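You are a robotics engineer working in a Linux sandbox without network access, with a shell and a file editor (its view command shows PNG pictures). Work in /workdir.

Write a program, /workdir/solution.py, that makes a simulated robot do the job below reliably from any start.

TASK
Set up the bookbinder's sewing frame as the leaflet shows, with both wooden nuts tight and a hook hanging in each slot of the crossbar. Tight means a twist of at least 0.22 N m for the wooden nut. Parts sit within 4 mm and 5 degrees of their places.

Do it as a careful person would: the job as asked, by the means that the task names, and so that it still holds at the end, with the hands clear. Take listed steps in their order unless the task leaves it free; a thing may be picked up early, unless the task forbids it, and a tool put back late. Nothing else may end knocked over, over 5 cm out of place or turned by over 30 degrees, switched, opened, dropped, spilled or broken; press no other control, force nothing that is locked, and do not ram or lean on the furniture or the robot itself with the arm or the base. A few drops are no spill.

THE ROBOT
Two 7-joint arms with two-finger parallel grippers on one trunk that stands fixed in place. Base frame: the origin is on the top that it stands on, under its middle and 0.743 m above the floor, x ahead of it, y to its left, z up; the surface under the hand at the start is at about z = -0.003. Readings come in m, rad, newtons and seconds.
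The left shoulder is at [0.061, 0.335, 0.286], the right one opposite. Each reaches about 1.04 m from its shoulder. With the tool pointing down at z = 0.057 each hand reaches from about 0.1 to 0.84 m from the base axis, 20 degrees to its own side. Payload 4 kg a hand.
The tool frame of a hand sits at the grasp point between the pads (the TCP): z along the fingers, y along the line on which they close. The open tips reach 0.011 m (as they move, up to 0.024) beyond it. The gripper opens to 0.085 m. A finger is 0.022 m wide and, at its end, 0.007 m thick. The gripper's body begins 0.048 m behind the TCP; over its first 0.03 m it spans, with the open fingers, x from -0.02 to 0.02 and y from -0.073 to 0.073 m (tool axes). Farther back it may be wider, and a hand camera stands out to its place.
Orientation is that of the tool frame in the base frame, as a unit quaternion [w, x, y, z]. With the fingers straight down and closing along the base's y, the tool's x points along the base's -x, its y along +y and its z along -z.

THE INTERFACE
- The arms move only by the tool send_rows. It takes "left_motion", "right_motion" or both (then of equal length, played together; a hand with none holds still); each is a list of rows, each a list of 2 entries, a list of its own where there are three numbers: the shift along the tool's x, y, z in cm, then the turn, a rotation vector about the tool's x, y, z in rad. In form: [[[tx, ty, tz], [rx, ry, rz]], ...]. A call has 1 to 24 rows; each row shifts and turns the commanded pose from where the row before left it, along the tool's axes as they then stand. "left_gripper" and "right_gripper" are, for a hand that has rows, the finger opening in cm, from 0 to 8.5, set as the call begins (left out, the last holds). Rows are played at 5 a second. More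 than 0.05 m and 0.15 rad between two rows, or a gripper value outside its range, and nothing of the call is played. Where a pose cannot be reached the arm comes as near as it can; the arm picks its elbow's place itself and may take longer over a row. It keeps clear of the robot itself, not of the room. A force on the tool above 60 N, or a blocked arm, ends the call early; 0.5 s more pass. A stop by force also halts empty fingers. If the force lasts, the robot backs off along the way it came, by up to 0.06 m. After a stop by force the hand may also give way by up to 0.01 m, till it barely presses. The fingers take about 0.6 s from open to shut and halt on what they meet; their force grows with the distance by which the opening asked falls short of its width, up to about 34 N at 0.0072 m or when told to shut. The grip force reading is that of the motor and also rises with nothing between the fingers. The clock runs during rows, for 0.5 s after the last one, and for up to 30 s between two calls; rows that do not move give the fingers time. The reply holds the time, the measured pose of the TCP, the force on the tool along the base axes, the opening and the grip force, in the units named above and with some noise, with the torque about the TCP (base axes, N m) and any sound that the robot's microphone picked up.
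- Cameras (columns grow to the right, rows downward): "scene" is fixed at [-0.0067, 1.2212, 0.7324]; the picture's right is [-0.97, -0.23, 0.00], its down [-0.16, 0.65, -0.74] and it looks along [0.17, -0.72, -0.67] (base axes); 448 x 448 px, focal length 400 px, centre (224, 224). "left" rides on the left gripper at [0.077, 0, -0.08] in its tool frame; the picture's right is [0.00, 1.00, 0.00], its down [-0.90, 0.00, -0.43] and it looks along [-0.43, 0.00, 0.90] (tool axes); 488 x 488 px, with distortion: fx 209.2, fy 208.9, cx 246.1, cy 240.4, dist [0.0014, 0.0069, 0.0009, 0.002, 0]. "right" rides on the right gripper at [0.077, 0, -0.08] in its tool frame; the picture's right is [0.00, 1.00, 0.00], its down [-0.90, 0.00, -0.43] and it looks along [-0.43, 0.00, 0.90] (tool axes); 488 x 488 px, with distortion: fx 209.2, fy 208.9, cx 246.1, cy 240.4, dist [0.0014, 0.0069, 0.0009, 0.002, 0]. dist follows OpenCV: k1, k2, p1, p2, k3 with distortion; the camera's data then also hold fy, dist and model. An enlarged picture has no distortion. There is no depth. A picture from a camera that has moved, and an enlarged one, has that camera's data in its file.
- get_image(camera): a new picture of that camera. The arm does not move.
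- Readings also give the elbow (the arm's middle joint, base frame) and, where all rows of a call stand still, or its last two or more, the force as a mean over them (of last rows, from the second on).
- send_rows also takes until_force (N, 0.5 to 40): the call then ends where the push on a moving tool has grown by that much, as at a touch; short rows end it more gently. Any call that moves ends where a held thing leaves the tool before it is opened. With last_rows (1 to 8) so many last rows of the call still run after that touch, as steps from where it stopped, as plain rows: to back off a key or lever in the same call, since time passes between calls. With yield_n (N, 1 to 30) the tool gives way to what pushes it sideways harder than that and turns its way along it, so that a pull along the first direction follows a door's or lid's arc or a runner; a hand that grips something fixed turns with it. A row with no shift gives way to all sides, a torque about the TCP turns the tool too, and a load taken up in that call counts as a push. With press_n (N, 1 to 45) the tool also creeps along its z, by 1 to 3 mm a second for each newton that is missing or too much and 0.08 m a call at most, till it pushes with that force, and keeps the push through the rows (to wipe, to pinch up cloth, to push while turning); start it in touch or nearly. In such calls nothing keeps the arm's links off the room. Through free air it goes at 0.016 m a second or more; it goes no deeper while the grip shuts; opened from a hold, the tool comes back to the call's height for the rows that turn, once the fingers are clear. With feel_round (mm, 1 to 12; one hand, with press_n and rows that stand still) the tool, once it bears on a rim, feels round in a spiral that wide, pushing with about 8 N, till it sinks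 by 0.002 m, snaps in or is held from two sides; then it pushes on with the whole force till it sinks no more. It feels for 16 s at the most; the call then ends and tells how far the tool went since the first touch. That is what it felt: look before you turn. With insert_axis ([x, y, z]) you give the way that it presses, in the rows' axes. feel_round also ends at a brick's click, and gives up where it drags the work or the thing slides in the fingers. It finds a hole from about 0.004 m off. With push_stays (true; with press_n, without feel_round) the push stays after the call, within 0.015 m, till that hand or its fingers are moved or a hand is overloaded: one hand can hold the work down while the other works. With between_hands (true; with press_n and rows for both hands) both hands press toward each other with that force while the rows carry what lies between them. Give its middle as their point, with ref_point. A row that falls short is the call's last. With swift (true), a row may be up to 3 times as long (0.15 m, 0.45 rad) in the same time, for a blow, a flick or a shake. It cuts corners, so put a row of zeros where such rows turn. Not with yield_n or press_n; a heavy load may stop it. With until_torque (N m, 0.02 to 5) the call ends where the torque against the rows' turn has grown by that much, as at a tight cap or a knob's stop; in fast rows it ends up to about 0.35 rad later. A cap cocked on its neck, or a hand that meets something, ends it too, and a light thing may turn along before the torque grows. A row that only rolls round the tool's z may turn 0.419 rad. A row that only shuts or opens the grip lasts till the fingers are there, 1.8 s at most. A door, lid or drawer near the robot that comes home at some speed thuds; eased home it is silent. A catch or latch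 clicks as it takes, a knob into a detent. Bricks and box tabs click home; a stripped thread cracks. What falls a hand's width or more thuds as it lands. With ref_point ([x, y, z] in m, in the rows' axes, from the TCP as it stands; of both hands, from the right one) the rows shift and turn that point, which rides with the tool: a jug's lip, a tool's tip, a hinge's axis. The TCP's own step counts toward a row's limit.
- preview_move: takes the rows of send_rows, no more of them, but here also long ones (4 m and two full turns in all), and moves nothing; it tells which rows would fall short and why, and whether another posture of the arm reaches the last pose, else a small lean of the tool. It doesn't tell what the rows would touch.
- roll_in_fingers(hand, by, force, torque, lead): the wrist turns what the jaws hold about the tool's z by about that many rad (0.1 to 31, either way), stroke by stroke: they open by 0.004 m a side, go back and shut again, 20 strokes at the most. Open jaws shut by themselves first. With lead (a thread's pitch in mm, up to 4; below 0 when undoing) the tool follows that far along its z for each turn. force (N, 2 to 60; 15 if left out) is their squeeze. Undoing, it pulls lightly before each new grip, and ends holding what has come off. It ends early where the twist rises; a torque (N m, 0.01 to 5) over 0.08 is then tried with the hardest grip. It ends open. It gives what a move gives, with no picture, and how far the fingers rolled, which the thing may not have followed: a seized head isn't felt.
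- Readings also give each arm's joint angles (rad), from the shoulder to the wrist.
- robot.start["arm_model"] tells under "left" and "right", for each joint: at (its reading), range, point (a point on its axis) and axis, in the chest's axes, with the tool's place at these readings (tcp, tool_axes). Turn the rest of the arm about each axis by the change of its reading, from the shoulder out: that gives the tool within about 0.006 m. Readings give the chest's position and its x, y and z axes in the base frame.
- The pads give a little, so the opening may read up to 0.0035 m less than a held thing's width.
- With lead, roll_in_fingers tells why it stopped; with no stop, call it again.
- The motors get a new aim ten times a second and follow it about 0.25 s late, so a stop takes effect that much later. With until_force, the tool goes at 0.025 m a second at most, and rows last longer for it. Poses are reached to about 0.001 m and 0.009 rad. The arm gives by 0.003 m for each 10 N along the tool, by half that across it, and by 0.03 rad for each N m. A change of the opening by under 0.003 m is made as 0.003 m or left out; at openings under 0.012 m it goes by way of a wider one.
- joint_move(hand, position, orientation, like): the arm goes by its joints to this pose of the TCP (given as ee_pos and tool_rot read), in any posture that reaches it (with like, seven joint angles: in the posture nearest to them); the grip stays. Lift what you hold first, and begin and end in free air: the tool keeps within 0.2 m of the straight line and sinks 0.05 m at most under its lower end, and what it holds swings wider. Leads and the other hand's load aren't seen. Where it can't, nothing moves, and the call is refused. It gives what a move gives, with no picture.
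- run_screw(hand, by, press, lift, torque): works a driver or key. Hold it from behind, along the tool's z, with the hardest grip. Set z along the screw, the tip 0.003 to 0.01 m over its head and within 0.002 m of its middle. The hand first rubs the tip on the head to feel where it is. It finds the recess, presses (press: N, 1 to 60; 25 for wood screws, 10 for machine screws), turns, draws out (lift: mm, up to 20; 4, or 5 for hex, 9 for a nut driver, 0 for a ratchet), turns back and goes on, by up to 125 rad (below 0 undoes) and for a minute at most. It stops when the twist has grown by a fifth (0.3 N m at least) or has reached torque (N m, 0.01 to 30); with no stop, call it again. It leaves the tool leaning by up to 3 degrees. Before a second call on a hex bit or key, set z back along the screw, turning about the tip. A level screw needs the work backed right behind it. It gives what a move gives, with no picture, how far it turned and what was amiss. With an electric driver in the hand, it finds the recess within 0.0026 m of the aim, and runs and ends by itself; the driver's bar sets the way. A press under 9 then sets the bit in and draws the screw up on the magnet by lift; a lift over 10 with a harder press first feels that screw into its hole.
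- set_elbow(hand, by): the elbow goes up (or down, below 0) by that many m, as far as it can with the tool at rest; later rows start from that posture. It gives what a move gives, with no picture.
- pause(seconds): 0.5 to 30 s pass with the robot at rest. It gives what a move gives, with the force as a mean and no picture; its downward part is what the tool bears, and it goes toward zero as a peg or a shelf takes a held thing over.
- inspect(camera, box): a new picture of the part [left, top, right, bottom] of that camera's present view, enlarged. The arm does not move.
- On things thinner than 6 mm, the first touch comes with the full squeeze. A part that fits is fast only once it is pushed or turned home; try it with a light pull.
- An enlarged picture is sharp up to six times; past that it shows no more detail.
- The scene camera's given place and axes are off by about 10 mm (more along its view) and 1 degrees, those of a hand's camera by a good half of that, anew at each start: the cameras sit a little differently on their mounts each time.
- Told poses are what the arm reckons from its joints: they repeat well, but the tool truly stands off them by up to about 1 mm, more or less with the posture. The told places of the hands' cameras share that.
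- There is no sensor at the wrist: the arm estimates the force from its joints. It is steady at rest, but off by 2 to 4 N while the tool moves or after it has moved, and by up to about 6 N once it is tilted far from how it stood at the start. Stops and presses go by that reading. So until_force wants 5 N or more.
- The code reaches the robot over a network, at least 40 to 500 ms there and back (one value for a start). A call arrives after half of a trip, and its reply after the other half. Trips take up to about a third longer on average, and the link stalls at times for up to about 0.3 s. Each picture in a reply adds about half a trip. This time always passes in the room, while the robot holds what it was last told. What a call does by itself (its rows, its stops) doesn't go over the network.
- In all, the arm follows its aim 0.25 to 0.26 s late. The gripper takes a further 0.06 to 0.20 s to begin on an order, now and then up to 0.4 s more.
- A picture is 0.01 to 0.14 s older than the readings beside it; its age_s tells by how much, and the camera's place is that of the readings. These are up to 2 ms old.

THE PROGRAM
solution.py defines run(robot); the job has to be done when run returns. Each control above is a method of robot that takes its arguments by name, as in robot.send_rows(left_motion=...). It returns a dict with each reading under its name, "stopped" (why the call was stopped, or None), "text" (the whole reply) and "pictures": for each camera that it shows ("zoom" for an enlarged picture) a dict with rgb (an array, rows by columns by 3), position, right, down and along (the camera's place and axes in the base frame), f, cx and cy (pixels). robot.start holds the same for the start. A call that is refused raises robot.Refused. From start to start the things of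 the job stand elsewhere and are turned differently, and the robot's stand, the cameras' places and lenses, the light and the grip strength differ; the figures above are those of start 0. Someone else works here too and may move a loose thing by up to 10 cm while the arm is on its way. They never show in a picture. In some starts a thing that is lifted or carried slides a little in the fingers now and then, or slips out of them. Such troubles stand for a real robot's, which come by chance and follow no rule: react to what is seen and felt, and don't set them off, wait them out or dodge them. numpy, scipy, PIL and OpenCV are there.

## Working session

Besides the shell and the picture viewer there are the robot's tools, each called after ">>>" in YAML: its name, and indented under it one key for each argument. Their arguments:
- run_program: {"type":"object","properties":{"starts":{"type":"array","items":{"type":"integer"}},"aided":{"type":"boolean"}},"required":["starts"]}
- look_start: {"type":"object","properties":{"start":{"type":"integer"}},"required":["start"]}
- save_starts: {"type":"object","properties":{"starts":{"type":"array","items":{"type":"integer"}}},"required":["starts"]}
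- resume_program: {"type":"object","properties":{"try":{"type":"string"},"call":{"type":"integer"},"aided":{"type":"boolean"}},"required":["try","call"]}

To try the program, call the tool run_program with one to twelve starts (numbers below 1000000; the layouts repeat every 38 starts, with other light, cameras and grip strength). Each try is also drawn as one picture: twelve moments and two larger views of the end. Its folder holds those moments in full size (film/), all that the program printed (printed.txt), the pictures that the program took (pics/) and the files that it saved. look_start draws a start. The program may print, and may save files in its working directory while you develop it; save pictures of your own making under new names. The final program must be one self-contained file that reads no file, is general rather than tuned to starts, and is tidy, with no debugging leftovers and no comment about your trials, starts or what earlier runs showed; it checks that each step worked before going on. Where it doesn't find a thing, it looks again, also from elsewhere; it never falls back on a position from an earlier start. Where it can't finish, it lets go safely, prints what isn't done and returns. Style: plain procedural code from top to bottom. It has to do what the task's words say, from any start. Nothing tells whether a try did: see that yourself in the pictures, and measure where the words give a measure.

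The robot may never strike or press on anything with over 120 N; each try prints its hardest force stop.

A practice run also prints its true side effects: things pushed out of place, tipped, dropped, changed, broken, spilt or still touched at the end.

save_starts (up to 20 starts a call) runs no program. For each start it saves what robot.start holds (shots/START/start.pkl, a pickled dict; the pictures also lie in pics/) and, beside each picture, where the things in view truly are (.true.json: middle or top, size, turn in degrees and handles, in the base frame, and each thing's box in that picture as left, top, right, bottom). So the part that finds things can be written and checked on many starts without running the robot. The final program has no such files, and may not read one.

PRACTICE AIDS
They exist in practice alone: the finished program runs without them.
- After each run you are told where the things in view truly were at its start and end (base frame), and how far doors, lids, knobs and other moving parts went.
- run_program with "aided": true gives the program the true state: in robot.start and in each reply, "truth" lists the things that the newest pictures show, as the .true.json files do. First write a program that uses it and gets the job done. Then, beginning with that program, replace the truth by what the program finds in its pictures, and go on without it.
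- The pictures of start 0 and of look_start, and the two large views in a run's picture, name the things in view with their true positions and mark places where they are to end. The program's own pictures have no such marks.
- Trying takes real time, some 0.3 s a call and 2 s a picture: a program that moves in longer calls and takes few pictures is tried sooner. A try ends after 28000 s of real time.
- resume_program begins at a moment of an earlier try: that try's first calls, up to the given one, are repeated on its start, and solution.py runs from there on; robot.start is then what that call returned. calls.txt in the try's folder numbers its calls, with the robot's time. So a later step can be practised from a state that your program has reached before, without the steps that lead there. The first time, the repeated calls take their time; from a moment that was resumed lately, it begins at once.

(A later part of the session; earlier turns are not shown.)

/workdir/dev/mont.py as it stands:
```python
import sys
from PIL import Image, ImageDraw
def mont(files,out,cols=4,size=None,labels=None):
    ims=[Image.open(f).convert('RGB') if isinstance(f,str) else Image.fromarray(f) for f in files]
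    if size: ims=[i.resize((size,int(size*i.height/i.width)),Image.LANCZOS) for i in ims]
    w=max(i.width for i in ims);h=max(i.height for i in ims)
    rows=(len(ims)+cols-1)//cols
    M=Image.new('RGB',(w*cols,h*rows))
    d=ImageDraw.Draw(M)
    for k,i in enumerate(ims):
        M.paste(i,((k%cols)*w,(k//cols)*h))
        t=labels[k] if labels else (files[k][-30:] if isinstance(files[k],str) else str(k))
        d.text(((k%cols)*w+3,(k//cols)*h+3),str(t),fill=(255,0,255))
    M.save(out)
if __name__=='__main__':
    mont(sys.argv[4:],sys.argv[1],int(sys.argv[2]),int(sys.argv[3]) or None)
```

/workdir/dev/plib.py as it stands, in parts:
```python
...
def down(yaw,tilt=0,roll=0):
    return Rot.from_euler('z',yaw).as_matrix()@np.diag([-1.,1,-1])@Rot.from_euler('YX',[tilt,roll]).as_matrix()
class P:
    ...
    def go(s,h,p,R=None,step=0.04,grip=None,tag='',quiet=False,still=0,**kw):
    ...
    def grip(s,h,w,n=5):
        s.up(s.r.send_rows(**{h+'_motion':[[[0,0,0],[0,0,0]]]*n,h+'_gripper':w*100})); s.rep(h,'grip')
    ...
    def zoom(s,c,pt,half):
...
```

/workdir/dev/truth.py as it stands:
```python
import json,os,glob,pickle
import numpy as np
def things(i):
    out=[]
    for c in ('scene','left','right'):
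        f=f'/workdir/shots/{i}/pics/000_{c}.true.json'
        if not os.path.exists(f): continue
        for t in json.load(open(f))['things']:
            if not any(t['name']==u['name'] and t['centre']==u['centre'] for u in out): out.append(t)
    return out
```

View /tmp/a.png

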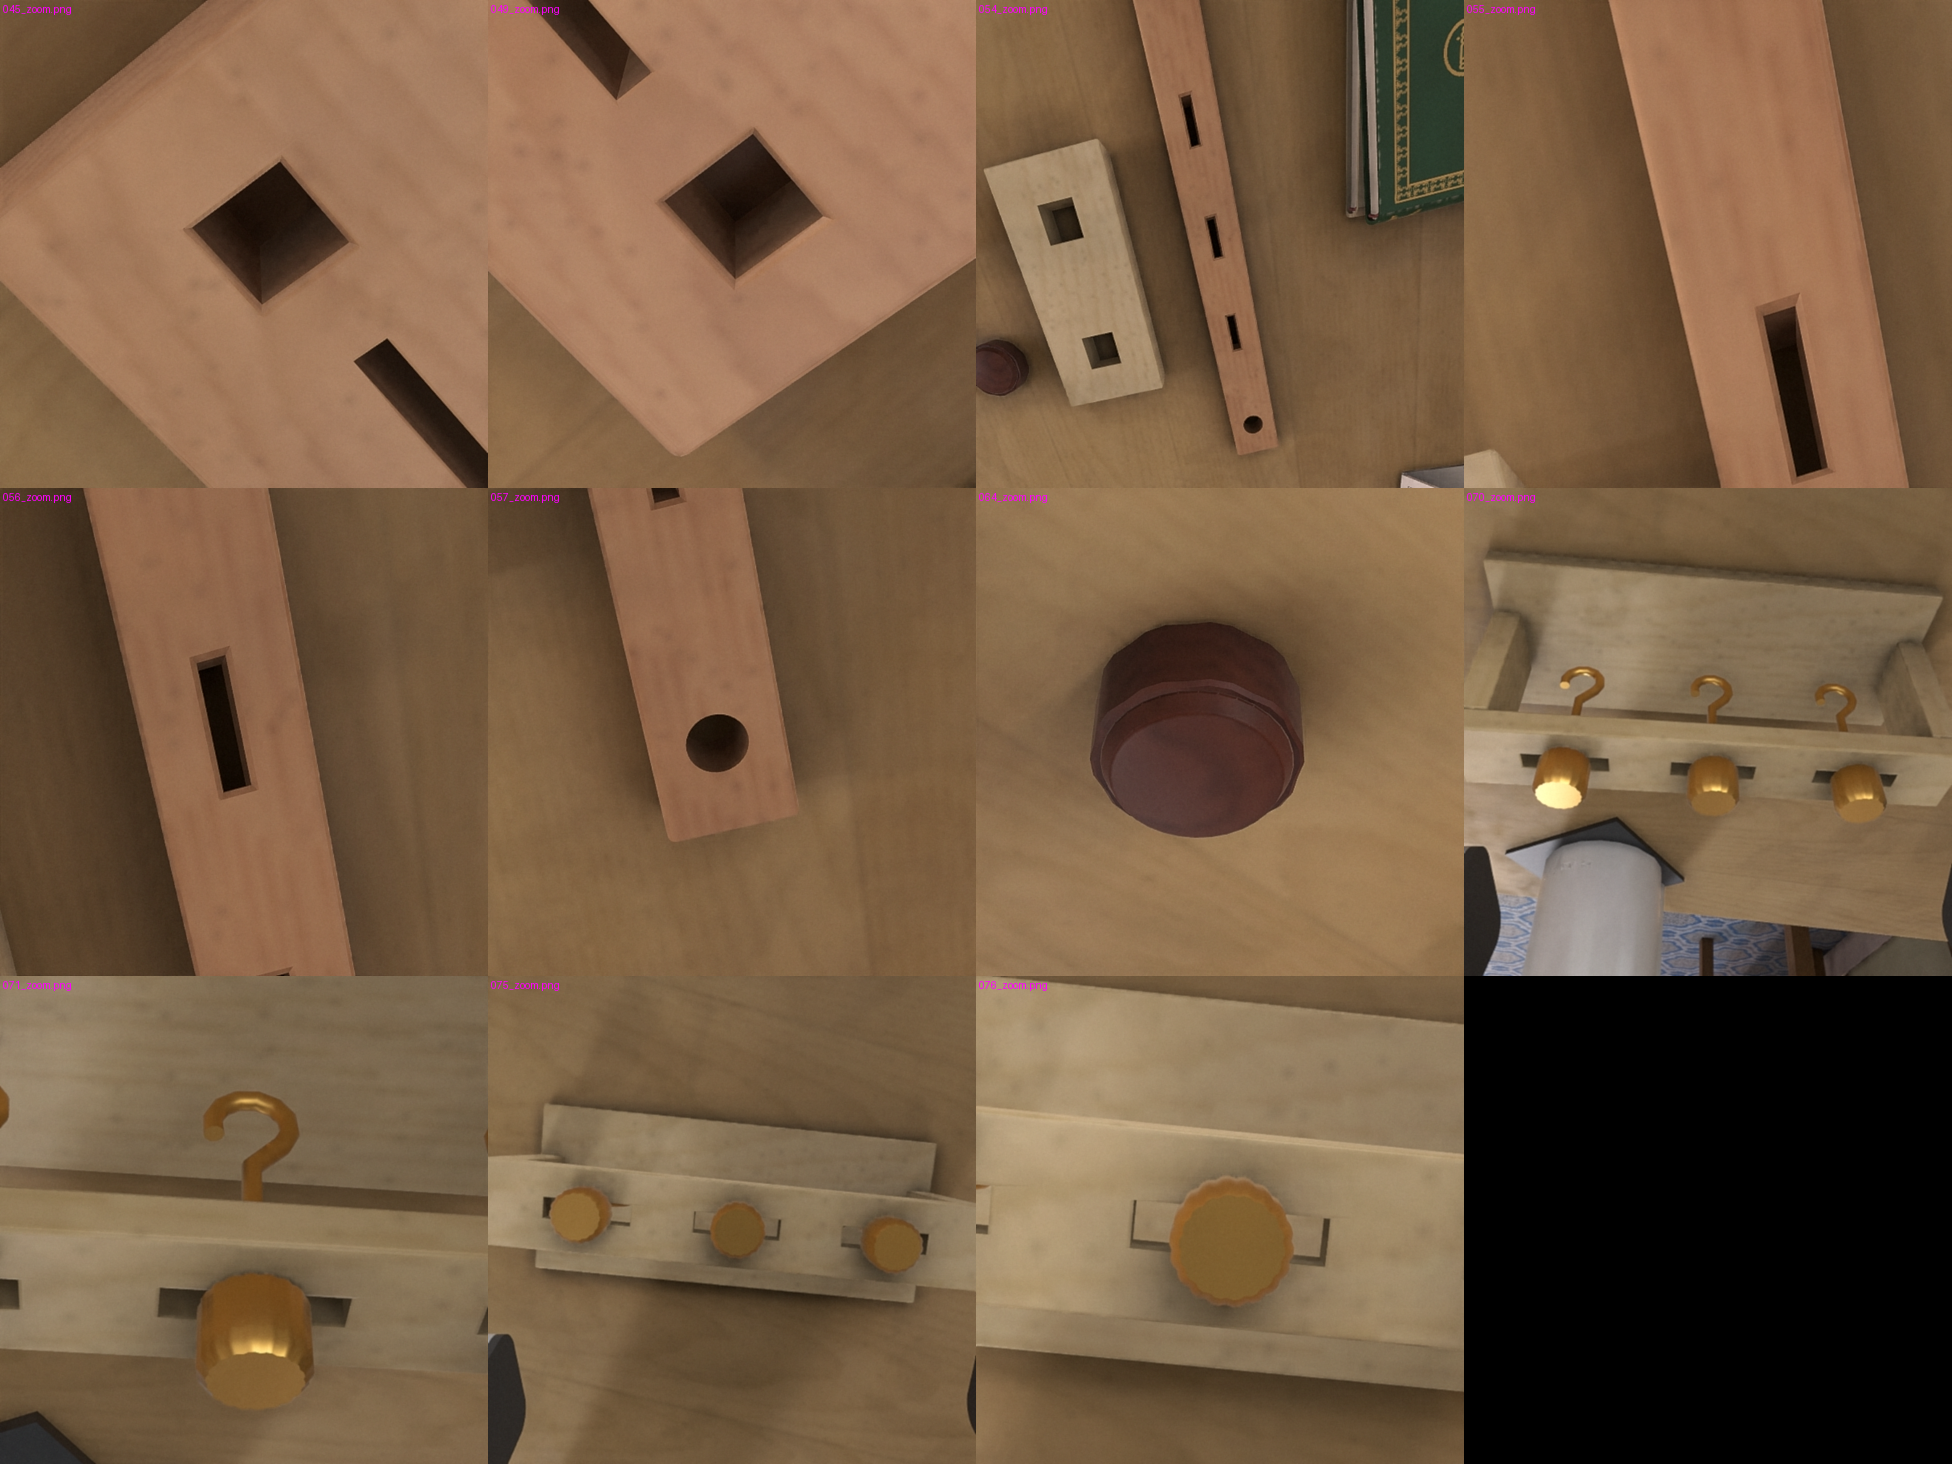

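```bash
cd /workdir; cat > dev/vis0.py <<'E'
import numpy as np, cv2, json, glob
from scipy.spatial.transform import Rotation as Rot
from scipy.optimize import least_squares
np.set_printoptions(precision=4,suppress=True,linewidth=160)
def load(f):
    d=json.load(open(f[:-4]+'.json')); d={k:(np.array(v) if isinstance(v,list) else v) for k,v in d.items()}
    d['rgb']=cv2.imread(f)[:,:,::-1].copy(); d['file']=f; return d
def frame(p,fix):
    R=np.c_[p['right'],p['down'],p['along']]
    u,_,vt=np.linalg.svd(R); R=u@vt
    return p['position']+R@fix[3:6], R@Rot.from_rotvec(fix[:3]).as_matrix()
def K(p): return np.array([[p['f'],0,p['cx']-.5],[0,p.get('fy',p['f']),p['cy']-.5],[0,0,1]])
def norm(p,uv): return cv2.undistortPoints(np.array(uv,float).reshape(-1,1,2),K(p),p.get('dist')).reshape(-1,2)
def proj(p,fix,X):
    c,R=frame(p,fix); v=(np.array(X,float).reshape(-1,3)-c)@R
    return cv2.projectPoints(v,np.zeros(3),np.zeros(3),K(p),p.get('dist'))[0].reshape(-1,2)
def rays(p,fix,uv):
    c,R=frame(p,fix); n=norm(p,uv); d=np.c_[n,np.ones(len(n))]@R.T
    return c,d/np.linalg.norm(d,axis=1)[:,None]
def feats(p,ct=0.012):
    g=cv2.cvtColor(p['rgb'],cv2.COLOR_RGB2GRAY)
    kp,de=cv2.SIFT_create(contrastThreshold=ct,enable_precise_upscale=True).detectAndCompute(g,None)
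    return np.array([k.pt for k in kp]),de
def match(a,b):
    m=cv2.BFMatcher().knnMatch(a[1],b[1],k=2)
    m=np.array([(x.queryIdx,x.trainIdx) for x,y in m if x.distance<0.75*y.distance]).reshape(-1,2)
    return a[0][m[:,0]],b[0][m[:,1]]
def tri(c1,d1,c2,d2):
    b=c2-c1; n=np.cross(d1,d2); nn=(n*n).sum(1)+1e-12
    t1=(np.cross(b,d2)*n).sum(1)/nn; t2=(np.cross(b,d1)*n).sum(1)/nn
    gap=n@b/np.sqrt(nn)
    return (c1+t1[:,None]*d1+c2+t2[:,None]*d2)/2,gap/np.hypot(t1,t2),t1,t2
def calib(ps):
    F=[feats(p) for p in ps]; M=[]
    for i in range(len(ps)):
        for j in range(i):
            if np.linalg.norm(ps[i]['position']-ps[j]['position'])<0.03: continue
            a,b=match(F[i],F[j])
            if len(a)<5: continue
            X,e,t1,t2=tri(*rays(ps[i],np.zeros(6),a),*rays(ps[j],np.zeros(6),b))
            k=(abs(e)<0.04)&(t1>.15)&(t2>.15)&(t1<1.6)&(np.linalg.norm(a-b,axis=1)>3)
            if k.sum()>3: M.append((i,j,a[k],b[k]))
    def res(x): return np.concatenate([tri(*rays(ps[i],x,a),*rays(ps[j],x,b))[1] for i,j,a,b in M])*1000
    x=np.zeros(6)
    for s in (5,1): x=least_squares(res,x,loss='cauchy',f_scale=s,x_scale=.01).x
    r=res(x); X=np.concatenate([tri(*rays(ps[i],x,a),*rays(ps[j],x,b))[0] for i,j,a,b in M])
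    return x,r,X,M
E
python3 - <<'E'
import sys; sys.path.insert(0,'dev')
from vis0 import *
d='runs/005_start4/pics/'
L=[load(f) for f in sorted(glob.glob(d+'*left.png'))][1:]
Z=[load(f) for f in sorted(glob.glob(d+'*zoom.png'))]
# pixel convention
for l,z in zip(L[:4],Z):
    a,b=match(feats(l),feats(z)); e=(norm(l,a)-norm(z,b))*l['f']; k=np.abs(e).max(1)<1.5
    A=np.c_[np.ones(k.sum()),norm(z,b)[k]]
    print(k.sum(),np.median(e[k],0),e[k].std(0),np.linalg.lstsq(A,e[k],rcond=None)[0].T.ravel())
import time
for name,ps in (('full',L),('first4',L[:4]),('last4',L[4:]),('zoom',Z[:7]),('all',L+Z)):
    t=time.time(); x,r,X,M=calib(ps); k=abs(r)<2
    z=X[k,2]; h,e=np.histogram(z,np.arange(-.03,.06,.002))
    print(name,x*1000,len(r),k.sum(),np.median(abs(r)),time.time()-t); print(h)
E
```

```text
58 [0.0975 0.0655] [0.4071 0.4538] [ 0.1244  0.1368 -0.0563  0.199  -0.3984 -0.2212]
43 [0.0514 0.1771] [0.2865 0.4466] [ 0.0418 -0.0224  0.3051  0.0837 -0.0459  0.5207]
34 [-0.0023  0.0461] [0.3321 0.3397] [ 0.0031  0.2925  0.2292  0.0069 -0.1613  0.3481]
44 [0.0351 0.0555] [0.318 0.445] [ 0.0174 -0.0725 -0.2863  0.0164 -0.5926 -0.1838]
full [ 2.6291  6.2379  3.6811  3.8657 -1.5572  2.9391] 2522 1555 1.4498920176416044 1.7254974842071533
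[ 0  1  2  5  0  0  4  6  7  7 23 13 28 22 31 33 14 17 20 20 15  9 19 17 23 23 19 20 44 67 59 65 55 19 11 14  8 10 10 10  9  8  9  5]
first4 [  6.534    3.8571  12.5522   6.0528   2.5649 -65.3826] 689 412 1.3547284754914737 0.5538995265960693
[ 0  0  0  0  0  0  0  0  0  3  4  2  2  3  9  7  2  3  1  2  2  2  3  1  2  3  4  6  7  1  3  6  8 15 18 16 12  5  2  5  1  4  7  5]
last4 [ 2.3185  6.3649  3.5659  4.2666 -1.8025  2.5152] 363 206 1.4862614776511343 0.5429716110229492
[ 0  0  0  0  0  0  0  0  0  1  5  3  1  4  7  4  3  4  7  3  2  2  4  2  5  2  1  4  4 10 15  7  2  4  0  1  0  0  1  1  1  1  0  1]
zoom [ 5.0066  7.6839 -4.3265  3.3331 -0.36   22.6535] 1246 1021 0.7842717465050064 0.7368438243865967
[  0   0   0   0   0   1   1   1   2   3   1   1   7  20  19  11   8  10  10   3   1   9  12   6   6   8   4  22  52  97 187 398  92   8   1   5   4   1   0
   0   0   1   0   0]Traceback (most recent call last):
  File "<stdin>", line 13, in <module>
  File "/workdir/dev/vis0.py", line 38, in calib
    a,b=match(F[i],F[j])
        ~~~~~^^^^^^^^^^^
  File "/workdir/dev/vis0.py", line 27, in match
    return a[0][m[:,0]],b[0][m[:,1]]
           ~~~~^^^^^^^^
IndexError: arrays used as indices must be of integer (or boolean) type
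```

```bash
cd /workdir; cat > dev/vis1.py <<'E'
from vis0 import *
from scipy import ndimage
def project(p,fix,X):
    c,R=frame(p,fix); v=(X-c)@R; z=np.maximum(v[...,2],1e-3); x=v[...,0]/z; y=v[...,1]/z
    if 'dist' in p:
        k1,k2,p1,p2,k3=p['dist']; r=np.minimum(x*x+y*y,4); g=1+k1*r+k2*r*r+k3*r**3
        x,y=x*g+2*p1*x*y+p2*(r+2*x*x),y*g+p1*(r+2*y*y)+2*p2*x*y
    return np.stack([x*p['f']+p['cx']-.5,y*p.get('fy',p['f'])+p['cy']-.5],-1)
def lab(p):
    if 'log' not in p: p['log']=cv2.GaussianBlur(np.log(p['rgb'].astype(np.float32)+12),(0,0),0.8)
    return p['log']
def sample(im,uv):
    uv=uv.astype(np.float32); sh=uv.shape[:-1]; m=uv.reshape(sh[0],-1,2)
    return cv2.remap(im,m[...,0],m[...,1],cv2.INTER_LINEAR,borderMode=cv2.BORDER_REPLICATE).reshape(*sh,-1)
def poly(P,n,closed=True,m=0.12):
    P=np.array(P,float); Q=np.roll(P,-1,0)
    if not closed: P,Q=P[:-1],Q[:-1]
    t=np.linspace(m,1-m,n)[None,:,None]
    X=P[:,None]+(Q-P)[:,None]*t; T=np.broadcast_to((Q-P)[:,None],X.shape)
    T=T/np.linalg.norm(T,axis=-1,keepdims=True)
    return np.c_[X.reshape(-1,3),T.reshape(-1,3)]
def rect(x,y,z,a,b,n): return poly([[x+a,y+b,z],[x-a,y+b,z],[x-a,y-b,z],[x+a,y-b,z]],n)
def circ(x,y,z,r,n,a0=0,a1=2*np.pi):
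    a=a0+(a1-a0)*(np.arange(n)+.5)/n
    return np.c_[x+r*np.cos(a),y+r*np.sin(a),z+0*a,-np.sin(a),np.cos(a),0*a]
def place(E,o,yaw):
    R=Rot.from_euler('z',yaw).as_matrix(); return np.c_[E[:,:3]@R.T+o,E[:,3:]@R.T]
def fit(model,x0,sig,pics,fixf,reach=(12,5,2.5),signed=0,verbose=False):
    """model(x,k)->edges; fixf(x,k)->fix"""
    x0=np.array(x0,float); sig=np.array(sig,float); x=x0.copy(); free=np.flatnonzero(sig>0)
    for W in reach:
        Js=[];Ss=[];ids=[]
        off=np.linspace(-2*W,2*W,int(8*W)+1) if W<4 else np.arange(-2*W,2*W+.5,1.)
        for k,p in enumerate(pics):
            E=model(x,k); f=fixf(x,k); uv=project(p,f,E[:,:3]); t=project(p,f,E[:,:3]+1e-4*E[:,3:])-uv
            t/=np.linalg.norm(t,axis=1,keepdims=True)+1e-12; n=np.c_[t[:,1],-t[:,0]]
            ok=(uv.min(1)>3)&(uv.max(1)<p['rgb'].shape[0]-4)
            J=np.stack([((project(p,fixf(x+d,k),model(x+d,k)[:,:3])-uv)*n).sum(1)/1e-3 for d in np.diag(sig*1e-3)[free]],1)
            g=uv[:,None,None]+off[None,:,None,None]*n[:,None,None]+np.array([-2,0,2])[None,None,:,None]*t[:,None,None]
            D=(sample(lab(p),g+.7*n[:,None,None])-sample(lab(p),g-.7*n[:,None,None])).mean(2)
            S=np.maximum(signed*D.mean(-1),0) if signed else np.linalg.norm(D,axis=-1)
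            S=S**2; S=S/(S.max(1,keepdims=True)+1e-4)
            Js.append(J[ok]);Ss.append(S[ok]);ids.append(np.full(ok.sum(),k))
        J=np.concatenate(Js);S=np.concatenate(Ss);ids=np.concatenate(ids); d=np.zeros(len(free)); pr=((x-x0)[free]/sig[free])
        for s in np.geomspace(W,W/2.5,12):
            w=S*np.exp(-.5*((off-(J@d)[:,None])/s)**2); tw=w.sum(1)+1e-9; tg=w@off/tw; tw=tw/tw.mean()
            d=np.linalg.solve((J.T*tw)@J+np.eye(len(free))*s*s,J.T@(tw*tg)-pr*s*s)
        x[free]+=d*sig[free]; r=tg-J@d
    if verbose: print(' res px',[round(float(np.sqrt(np.average(r[ids==k]**2,weights=tw[ids==k]))),2) for k in range(len(pics)) if (ids==k).any()])
    return x
def draw(p,fix,E,col=(0,255,0),im=None,up=2):
    if im is None: im=cv2.resize(p['rgb'],None,fx=up,fy=up,interpolation=cv2.INTER_CUBIC)
    for u in (project(p,fix,E[:,:3])+.5)*up-.5:
        if abs(u).max()<5000: cv2.circle(im,(int(round(u[0])),int(round(u[1]))),1,col,-1)
    return im
E
cat > /tmp/t.py <<'E'
import sys; sys.path.insert(0,'/workdir/dev')
from vis1 import *
from mont import mont
d='runs/005_start4/pics/'
Z=[load(f) for f in sorted(glob.glob(d+'*zoom.png'))][:7]
Z+=[load('runs/006_start4/pics/%s_zoom.png'%n) for n in ('045','049')]
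# x: cx,cy,z,yaw, halfspan, hole half, slot half len, slot half w, fix6
def model(x,k):
    return place(np.r_[rect(x[4],0,0,x[5],x[5],8),rect(-x[4],0,0,x[5],x[5],8),poly([[x[6],x[7],0],[-x[6],x[7],0]],12,False,.03),poly([[-x[6],-x[7],0],[x[6],-x[7],0]],12,False,.03),poly([[x[6],-x[7],0],[x[6],x[7],0]],2,False,.3),poly([[-x[6],x[7],0],[-x[6],-x[7],0]],2,False,.3)],x[:3],x[3])
a=np.radians(133); v=np.array([-np.sin(a),np.cos(a)]); c=np.array([.451,.342])+v*.064
x=np.r_[c,.033,a,.143,.012,.112,.004,np.array([ 2.6291,6.2379,3.6811,3.8657,-1.5572,2.9391])/1000]
sig=[.01,.01,.01,.03,.01,.002,.01,.002]+[.01]*3+[.005]*3
x=fit(model,x,sig,Z[:7],lambda x,k:x[8:],(12,6,3,2),signed=0,verbose=True); print(x*1000)
for sub in ([0,1,2,3,4,5,6,7,8],[0,1,2,3,4],[0,2,4,5,6],[1,3,5,6,7,8]):
    y=fit(model,x,sig,[Z[i] for i in sub],lambda x,k:x[8:],(6,3,2,2),verbose=True); print(sub,y*1000)
    if len(sub)==9: x9=y
x=x9
for k in range(9):
    y=fit(model,x,[.01,.01,0,.03 if k<7 else 0]+[0]*10,[Z[k]],lambda x,k:x[8:],(6,3,2)); print(k,(y-x)[:4]*1000)
mont([draw(Z[k],x[8:],model(x,k)) for k in (0,4,7,8)],'/tmp/a.png',2,700)
E
python3 /tmp/t.py
```

```text
 res px [0.41, 0.21, 0.24, 0.29, 0.44, 0.13, 0.15]
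[ 412.8016  306.2575   31.0534 2330.3904  142.8183   10.6566  110.9409    3.9724    3.5752    4.9915   -3.8083    4.8766   -1.1927   11.5038]
 res px [0.37, 0.24, 0.2, 0.32, 0.49, 0.17, 0.15, 0.15, 0.17]
[0, 1, 2, 3, 4, 5, 6, 7, 8] [ 412.227   305.8646   31.2936 2326.1562  144.3576   10.7929  111.6766    3.993     0.6634    7.4787    0.7402    3.6303   -2.488     6.5162]
 res px [0.41, 0.17, 0.22, 0.27, 0.38]
[0, 1, 2, 3, 4] [ 413.9171  307.1532   30.7268 2331.5971  140.0669   10.4737  108.813     3.9058    6.7331    1.8764   -5.7939    6.3097    0.4531   20.8149]
 res px [0.43, 0.19, 0.26, 0.22, 0.18]
[0, 2, 4, 5, 6] [ 413.0665  305.8618   29.5271 2332.1051  143.2721   10.6599  111.1775    3.9754    5.0189   11.483    -3.8888    1.9801   -0.8157   10.8571]
 res px [0.18, 0.22, 0.19, 0.14, 0.13, 0.16]
[1, 3, 5, 6, 7, 8] [ 411.9547  305.9207   32.776  2326.1124  144.3622   10.8062  111.6114    3.9869    2.3829    8.4979    0.6949    3.1055   -1.5048    4.8668]
0 [ 0.9259 -0.192   0.      1.9336]
1 [ 0.3351  0.3274  0.     -1.0249]
2 [0.41   0.063  0.     0.5412]
3 [-0.7142  0.0223  0.     -0.3218]
4 [-1.1961 -0.4141  0.      1.5462]
5 [ 0.0387 -0.108   0.      1.3604]
6 [-0.1091 -0.134   0.      0.0142]
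7 [0.0112 0.0101 0.     0.    ]
8 [ 0.7961 -0.8635  0.      0.    ]
```

View /tmp/a.png

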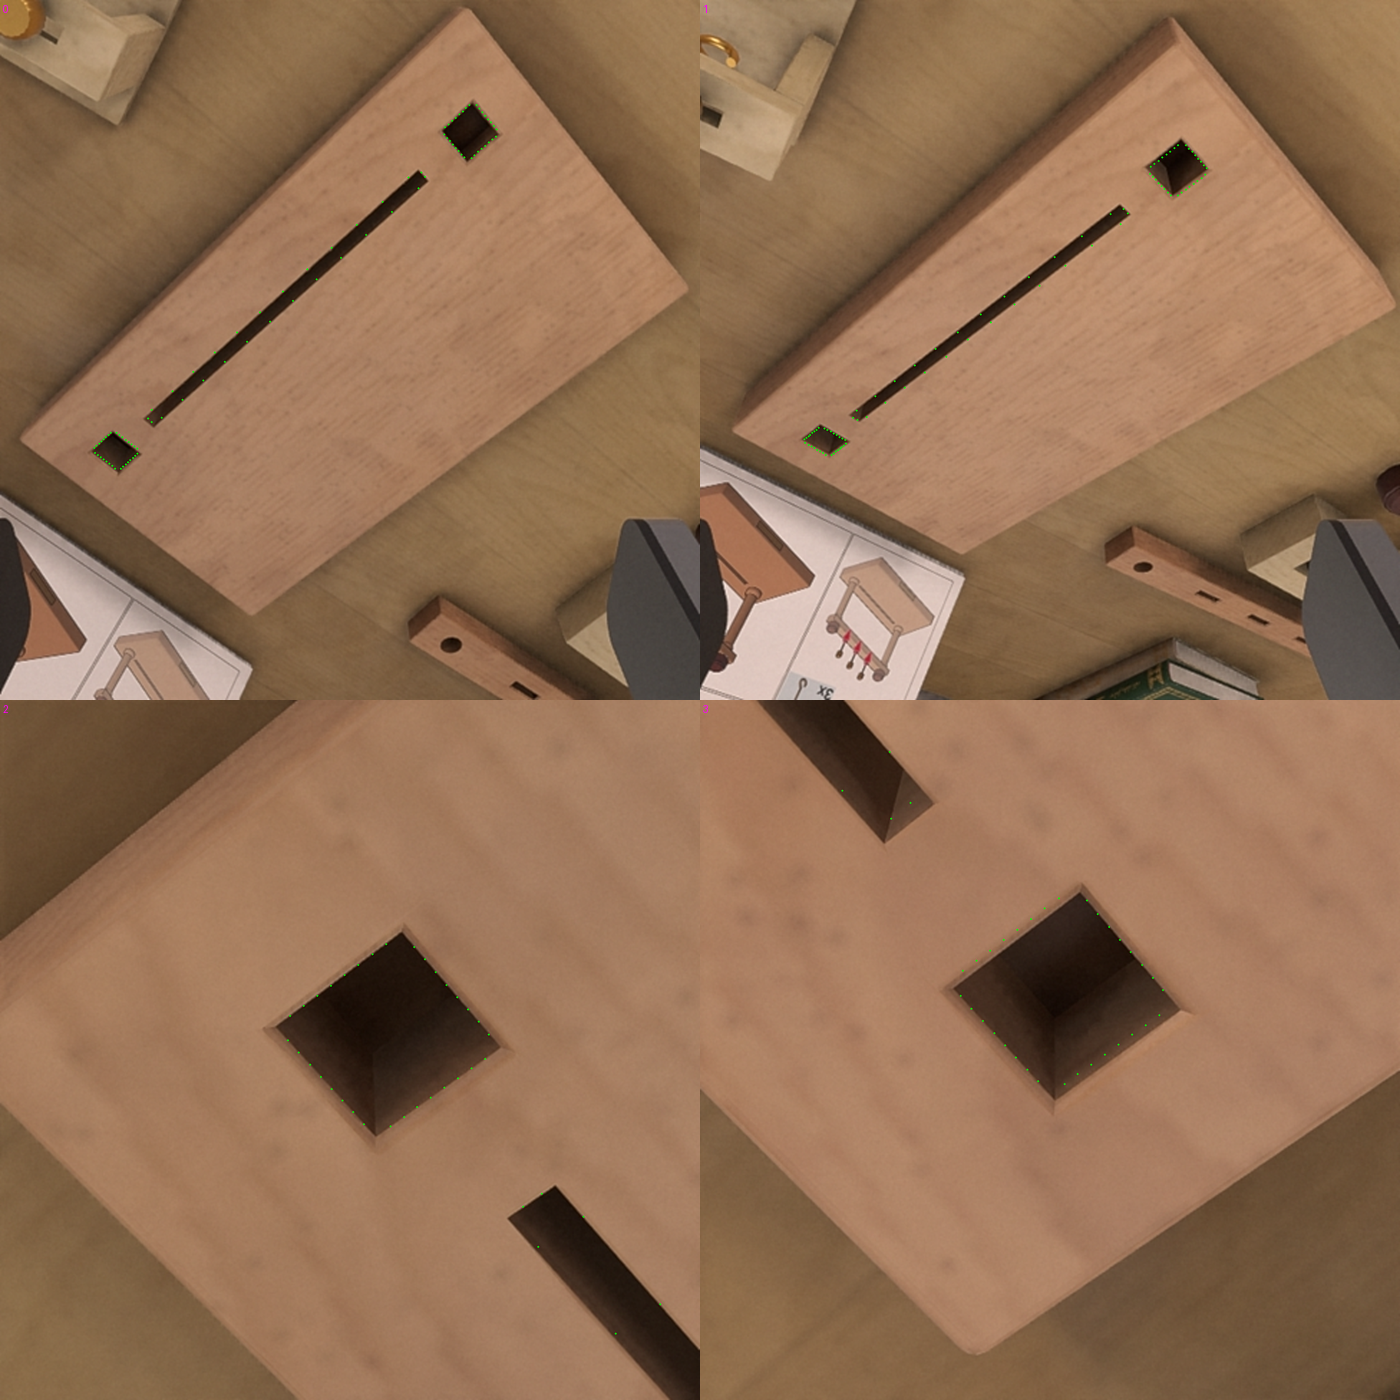

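```bash
cd /workdir; cat > solution.py <<'E'
import sys; sys.path.insert(0,'/workdir/dev')
from plib import *
def run(robot):
    b=P(robot)
    for h in ('left','right'):
        robot.inspect(camera=h,box=[100,260,400,488])
        robot.inspect(camera=h,box=[80,270,200,390])
        robot.inspect(camera=h,box=[290,270,410,390])
    h='left'
    b.grip(h,0.04); robot.inspect(camera=h,box=[130,240,370,480])
    b.grip(h,0.0); robot.inspect(camera=h,box=[130,240,370,480])
E
```

```text
(no output)
```

>>> run_program:
  starts: [4]

```text
start 4: the program ran to its end; ended at 9 s after 10 calls; force stops 0; side effects: none; picture: runs/007_start4/film.png
truly, at the start (base frame, m): sewing frame bed middle [0.451, 0.342, 0.015], turned 133.0 degrees; frame upright middle [0.463, 0.722, 0.11], turned 68.0 degrees; frame upright middle [0.571, 0.758, 0.11], turned -169.0 degrees; crossbar middle [0.782, 0.538, 0.007], turned 51.0 degrees; tape hook middle [0.255, 0.205, 0.057], turned -122.0 degrees; tape hook middle [0.224, 0.155, 0.057], turned -122.0 degrees; tape hook middle [0.193, 0.104, 0.057], turned -122.0 degrees; wooden nut middle [0.412, 0.606, 0.01], turned -13.0 degrees; wooden nut middle [0.601, 0.622, 0.01], turned 80.0 degrees; hook stand middle [0.224, 0.155, 0.037], turned -122.0 degrees; leaflet middle [0.649, 0.044, 0.136], turned -135.0 degrees; letter o type middle [0.18, -0.05, 0.013], turned -131.0 degrees; letter a type middle [0.142, -0.017, 0.013], turned -131.0 degrees; letter p type middle [0.151, -0.084, 0.013], turned -131.0 degrees; letter e type middle [0.113, -0.051, 0.013], turned -131.0 degrees; letter r type middle [0.121, -0.118, 0.013], turned -131.0 degrees
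truly, at the end (base frame, m): sewing frame bed middle [0.451, 0.342, 0.015], turned 133.0 degrees; frame upright middle [0.463, 0.722, 0.11], turned 68.0 degrees; frame upright middle [0.571, 0.758, 0.11], turned -169.0 degrees; crossbar middle [0.782, 0.538, 0.007], turned 51.0 degrees; tape hook middle [0.255, 0.205, 0.057], turned -122.0 degrees; tape hook middle [0.224, 0.155, 0.057], turned -122.0 degrees; tape hook middle [0.193, 0.104, 0.057], turned -122.0 degrees; wooden nut middle [0.412, 0.606, 0.01], turned -13.0 degrees; wooden nut middle [0.601, 0.622, 0.01], turned 80.0 degrees; hook stand middle [0.224, 0.155, 0.037], turned -122.0 degrees; leaflet middle [0.649, 0.044, 0.136], turned -135.0 degrees; letter o type middle [0.18, -0.05, 0.013], turned -131.0 degrees; letter a type middle [0.142, -0.017, 0.013], turned -131.0 degrees; letter p type middle [0.151, -0.084, 0.013], turned -131.0 degrees; letter e type middle [0.113, -0.051, 0.013], turned -131.0 degrees; letter r type middle [0.121, -0.118, 0.013], turned -131.0 degrees
grip t 5.4 p [0.4084, 0.4759, 0.3599] q [0.001, -0.002, 1.0, -0.001] F [0.0, 0.1, -0.3] M [-0.03, -0.01, 0.0] w 0.0396 ff 0.1 J [0.286, 0.182, 0.846, 1.541, -0.138, 1.478, -2.581] None ["left joints allow a turn about the tool's z of: [5.76, -0.524]"]
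grip t 8.1 p [0.4084, 0.4759, 0.3599] q [0.001, -0.002, 1.0, -0.001] F [0.0, 0.1, -0.2] M [-0.02, -0.02, -0.01] w 0.0 ff 15.7 J [0.286, 0.182, 0.846, 1.541, -0.138, 1.478, -2.581] None ["left joints allow a turn about the tool's z of: [5.76, -0.524]"]
```

```bash
cd /workdir/runs/007_start4/pics; cat ../printed.txt | cut -c1-250; python3 - <<'E'
import sys,glob; sys.path.insert(0,'/workdir/dev')
from vis1 import *
from mont import mont
f=sorted(glob.glob('*zoom.png'))
ims=[(255*(load(g)['rgb']/255.)**0.55).astype(np.uint8) for g in f]
print([i.shape for i in ims])
mont([ims[i] for i in (0,1,2,4,6,7)],'/tmp/a.png',3,600)
E
```

```text
grip t 5.4 p [0.4084, 0.4759, 0.3599] q [0.001, -0.002, 1.0, -0.001] F [0.0, 0.1, -0.3] M [-0.03, -0.01, 0.0] w 0.0396 ff 0.1 J [0.286, 0.182, 0.846, 1.541, -0.138, 1.478, -2.581] None ["left joints allow a turn about the tool's z of: [5.76, -0.524]"
grip t 8.1 p [0.4084, 0.4759, 0.3599] q [0.001, -0.002, 1.0, -0.001] F [0.0, 0.1, -0.2] M [-0.02, -0.02, -0.01] w 0.0 ff 15.7 J [0.286, 0.182, 0.846, 1.541, -0.138, 1.478, -2.581] None ["left joints allow a turn about the tool's z of: [5.76, -0.524]"
[(488, 488, 3), (488, 488, 3), (488, 488, 3), (488, 488, 3), (488, 488, 3), (488, 488, 3), (488, 488, 3), (488, 488, 3)]
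```

View /tmp/a.png

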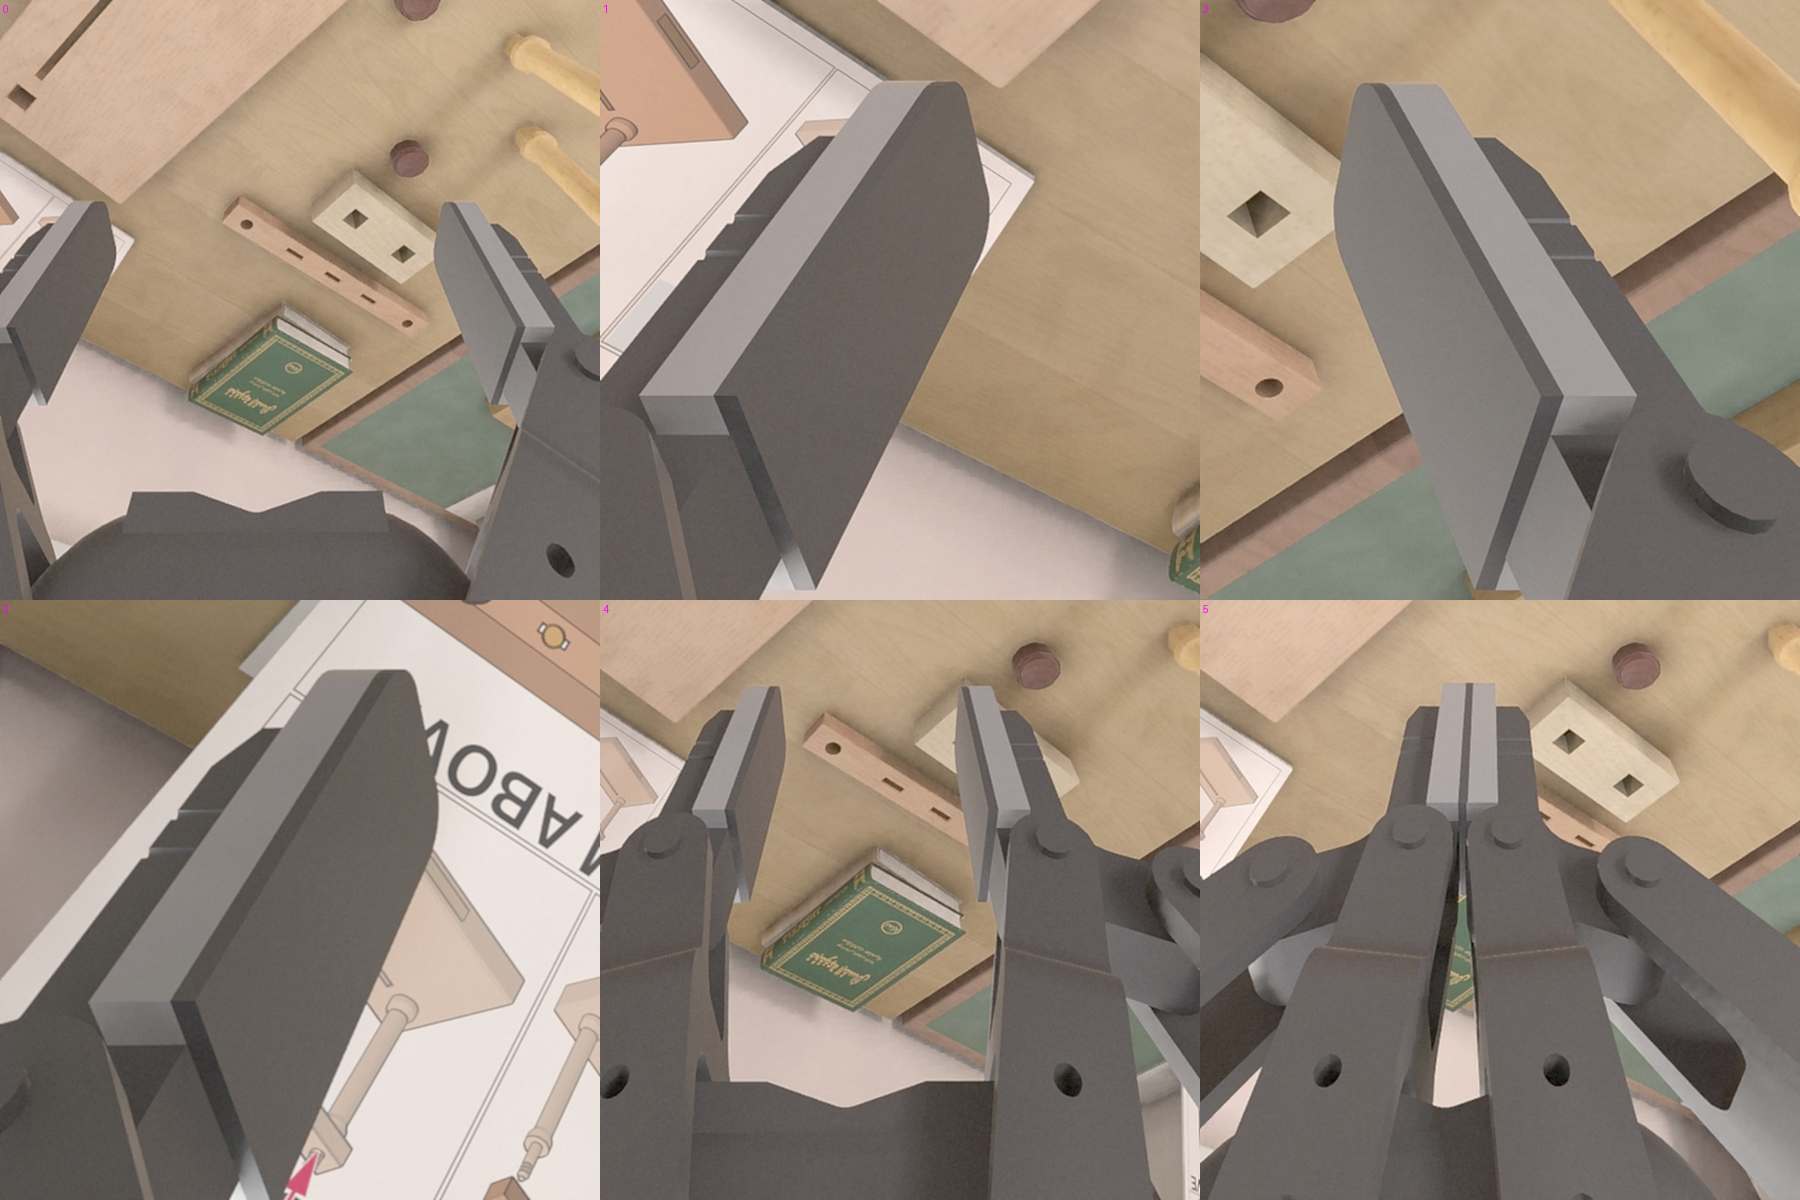

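>>> save_starts:
  starts: [38,42,47,51,89,127,80,85,1000,54321,999999]

```text
shots/38: start.pkl, pics/000_scene.true.json, pics/000_right.true.json, pics/000_left.true.json
shots/42: start.pkl, pics/000_scene.true.json, pics/000_right.true.json, pics/000_left.true.json
shots/47: start.pkl, pics/000_scene.true.json, pics/000_right.true.json, pics/000_left.true.json
shots/51: start.pkl, pics/000_scene.true.json, pics/000_right.true.json, pics/000_left.true.json
shots/89: start.pkl, pics/000_scene.true.json, pics/000_right.true.json, pics/000_left.true.json
shots/127: start.pkl, pics/000_scene.true.json, pics/000_right.true.json, pics/000_left.true.json
shots/80: start.pkl, pics/000_scene.true.json, pics/000_right.true.json, pics/000_left.true.json
shots/85: start.pkl, 
shots/1000: start.pkl, pics/000_scene.true.json, pics/000_right.true.json, pics/000_left.true.json
shots/54321: start.pkl, pics/000_scene.true.json, pics/000_right.true.json, pics/000_left.true.json
shots/999999: start.pkl, pics/000_scene.true.json, pics/000_right.true.json, pics/000_left.true.json
```

```bash
cd /workdir; python3 - <<'E'
import sys; sys.path.insert(0,'dev')
from truth import *
for i in (0,38,4,42,80,47,85,13,51,89,127,1000,1000%38,54321,54321%38,999999,999999%38):
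    s=pickle.load(open(f'shots/{i}/start.pkl','rb'))
    print(i,i%38,s['left_ee_pos'],s['pictures']['left']['f'],s['pictures']['left']['rgb'].shape,s['pictures']['scene']['position'],[(t['name'][-4:],t['centre'],t['yaw'],t['tilt']) for t in things(i) if t['name'] in ('sewing frame bed','frame upright')],[t['size'][0] for t in things(i) if 'bed' in t['name']])
print([(i,pickle.load(open(f'shots/{i}/start.pkl','rb'))['pictures']['left']['f']) for i in range(38)])
from mont import mont
mont([f'shots/{i}/pics/000_scene.png' for i in (13,51,89,9,47,85)],'/tmp/a.png',3)
E
cat > solution.py <<'E'
import sys; sys.path.insert(0,'/workdir/dev')
from plib import *
def run(robot):
    b=P(robot); h='left'
    k=robot.start['pictures']['scene']; az=np.arctan2(k['along'][1],k['along'][0])
    p=np.array([0.42,0.70,0.30])
    b.go(h,[0.3,0.7,0.40],down(-0.5),quiet=True)
    for yaw,w in ((az+np.pi/2,0.085),(az,0.085),(az,0.03),(az-np.pi/2,0.03)):
        b.go(h,p,down(yaw),grip=w,still=3); b.zoom('scene',p+[0,0,0.11],0.17)
E
```

```text
0 0 [0.3874, 0.4804, 0.3093] 209.2 (488, 488, 3) [-0.0067  1.2212  0.7324] [(' bed', [0.341, 0.372, 0.014], 169.0, 0), ('ight', [0.312, 0.546, 0.102], 53.0, 0), ('ight', [0.07, 0.58, 0.102], 114.0, 0)] [0.336]
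38 0 [0.4198, 0.6246, 0.2955] 209.2 (488, 488, 3) [-0.3748 -0.2855  1.0966] [(' bed', [0.341, 0.372, 0.014], 169.0, 0), ('ight', [0.312, 0.546, 0.102], 53.0, 0), ('ight', [0.07, 0.58, 0.102], 114.0, 0)] [0.336]
4 4 [0.4085, 0.4758, 0.36] 209.2 (488, 488, 3) [0.5368 1.1933 0.8383] [(' bed', [0.451, 0.342, 0.015], 133.0, 0), ('ight', [0.463, 0.722, 0.11], 68.0, 0), ('ight', [0.571, 0.758, 0.11], -169.0, 0)] [0.365]
42 4 [0.4366, 0.4505, 0.3517] 209.2 (488, 488, 3) [0.5516 1.172  0.8592] [(' bed', [0.451, 0.342, 0.015], 133.0, 0), ('ight', [0.463, 0.722, 0.11], 68.0, 0), ('ight', [0.571, 0.758, 0.11], -169.0, 0)] [0.365]
80 4 [0.4107, 0.5722, 0.3026] 209.2 (488, 488, 3) [0.8261 1.2232 0.6741] [(' bed', [0.451, 0.342, 0.015], 133.0, 0), ('ight', [0.463, 0.722, 0.11], 68.0, 0), ('ight', [0.571, 0.758, 0.11], -169.0, 0)] [0.365]
47 9 [0.367, 0.5084, 0.3577] 209.2 (488, 488, 3) [0.6643 0.8231 0.9451] [(' bed', [0.432, 0.295, 0.013], 49.0, 0), ('ight', [0.436, 0.629, 0.103], 107.0, 0), ('ight', [0.654, 0.601, 0.103], 83.0, 0)] [0.342]
85 9 [0.4282, 0.6185, 0.2687] 209.2 (488, 488, 3) [0.9285 0.9552 0.6723] [] []
13 13 [0.4495, 0.0974, 0.2803] 209.2 (488, 488, 3) [-0.7676  0.9961  1.1   ] [(' bed', [0.312, -0.146, 0.012], -179.0, 0), ('ight', [0.086, 0.213, 0.011], 90.0, 90), ('ight', [0.389, 0.294, 0.099], -166.0, 0)] [0.334]
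51 13 [0.535, 0.0959, 0.257] 209.2 (488, 488, 3) [-0.1865  0.6414  0.7045] [(' bed', [0.312, -0.146, 0.012], -179.0, 0), ('ight', [0.086, 0.213, 0.011], 90.0, 90), ('ight', [0.389, 0.294, 0.099], -166.0, 0)] [0.334]
89 13 [0.4553, 0.0656, 0.365] 209.2 (488, 488, 3) [-0.5388  1.5218  1.5495] [(' bed', [0.312, -0.146, 0.012], -179.0, 0), ('ight', [0.086, 0.213, 0.011], 90.0, 90), ('ight', [0.389, 0.294, 0.099], -166.0, 0)] [0.334]
127 13 [0.4512, 0.0882, 0.3108] 209.2 (488, 488, 3) [-0.523  -0.8386  0.803 ] [(' bed', [0.312, -0.146, 0.012], -179.0, 0), ('ight', [0.086, 0.213, 0.011], 90.0, 90), ('ight', [0.389, 0.294, 0.099], -166.0, 0)] [0.334]
1000 12 [0.418, 0.6424, 0.3233] 209.2 (488, 488, 3) [-0.0107  0.1292  0.9102] [(' bed', [0.373, 0.323, 0.01], -35.0, 0), ('ight', [0.547, 0.596, 0.102], 12.0, 0), ('ight', [0.835, 0.555, 0.102], -29.0, 0)] [0.351]
12 12 [0.4354, 0.4519, 0.3097] 209.2 (488, 488, 3) [0.4499 0.9988 0.8365] [(' bed', [0.373, 0.323, 0.01], -35.0, 0), ('ight', [0.547, 0.596, 0.102], 12.0, 0), ('ight', [0.835, 0.555, 0.102], -29.0, 0)] [0.351]
54321 19 [0.0665, 0.8042, 0.2969] 209.2 (488, 488, 3) [0.0809 0.2949 1.1165] [(' bed', [0.358, 0.408, 0.006], 96.0, 0), ('ight', [0.329, 0.93, 0.09], 26.0, 0), ('ight', [0.15, 0.547, 0.09], 104.0, 0)] [0.321]
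19 19 [0.066, 0.8044, 0.2996] 209.2 (488, 488, 3) [0.1025 0.1773 1.0828] [(' bed', [0.358, 0.408, 0.006], 96.0, 0), ('ight', [0.329, 0.93, 0.09], 26.0, 0), ('ight', [0.15, 0.547, 0.09], 104.0, 0)] [0.321]
999999 29 [0.4485, 0.5461, 0.3228] 209.2 (488, 488, 3) [-0.4054 -0.5879  0.8511] [(' bed', [0.276, 0.362, 0.009], -87.0, 0), ('ight', [0.436, 0.665, 0.1], 76.0, 0), ('ight', [0.027, 0.607, 0.1], 107.0, 0)] [0.347]
29 29 [0.4291, 0.6449, 0.3208] 209.2 (488, 488, 3) [0.2282 1.1643 0.6371] [(' bed', [0.276, 0.362, 0.009], -87.0, 0), ('ight', [0.436, 0.665, 0.1], 76.0, 0), ('ight', [0.027, 0.607, 0.1], 107.0, 0)] [0.347]
[(0, 209.2), (1, 209.2), (2, 209.2), (3, 209.2), (4, 209.2), (5, 209.2), (6, 209.2), (7, 209.2), (8, 209.2), (9, 209.2), (10, 209.2), (11, 209.2), (12, 209.2), (13, 209.2), (14, 209.2), (15, 209.2), (16, 209.2), (17, 209.2), (18, 209.2), (19, 209.2), (20, 209.2), (21, 209.2), (22, 209.2), (23, 209.2), (24, 209.2), (25, 209.2), (26, 209.2), (27, 209.2), (28, 209.2), (29, 209.2), (30, 209.2), (31, 209.2), (32, 209.2), (33, 209.2), (34, 209.2), (35, 209.2), (36, 209.2), (37, 209.2)]
```

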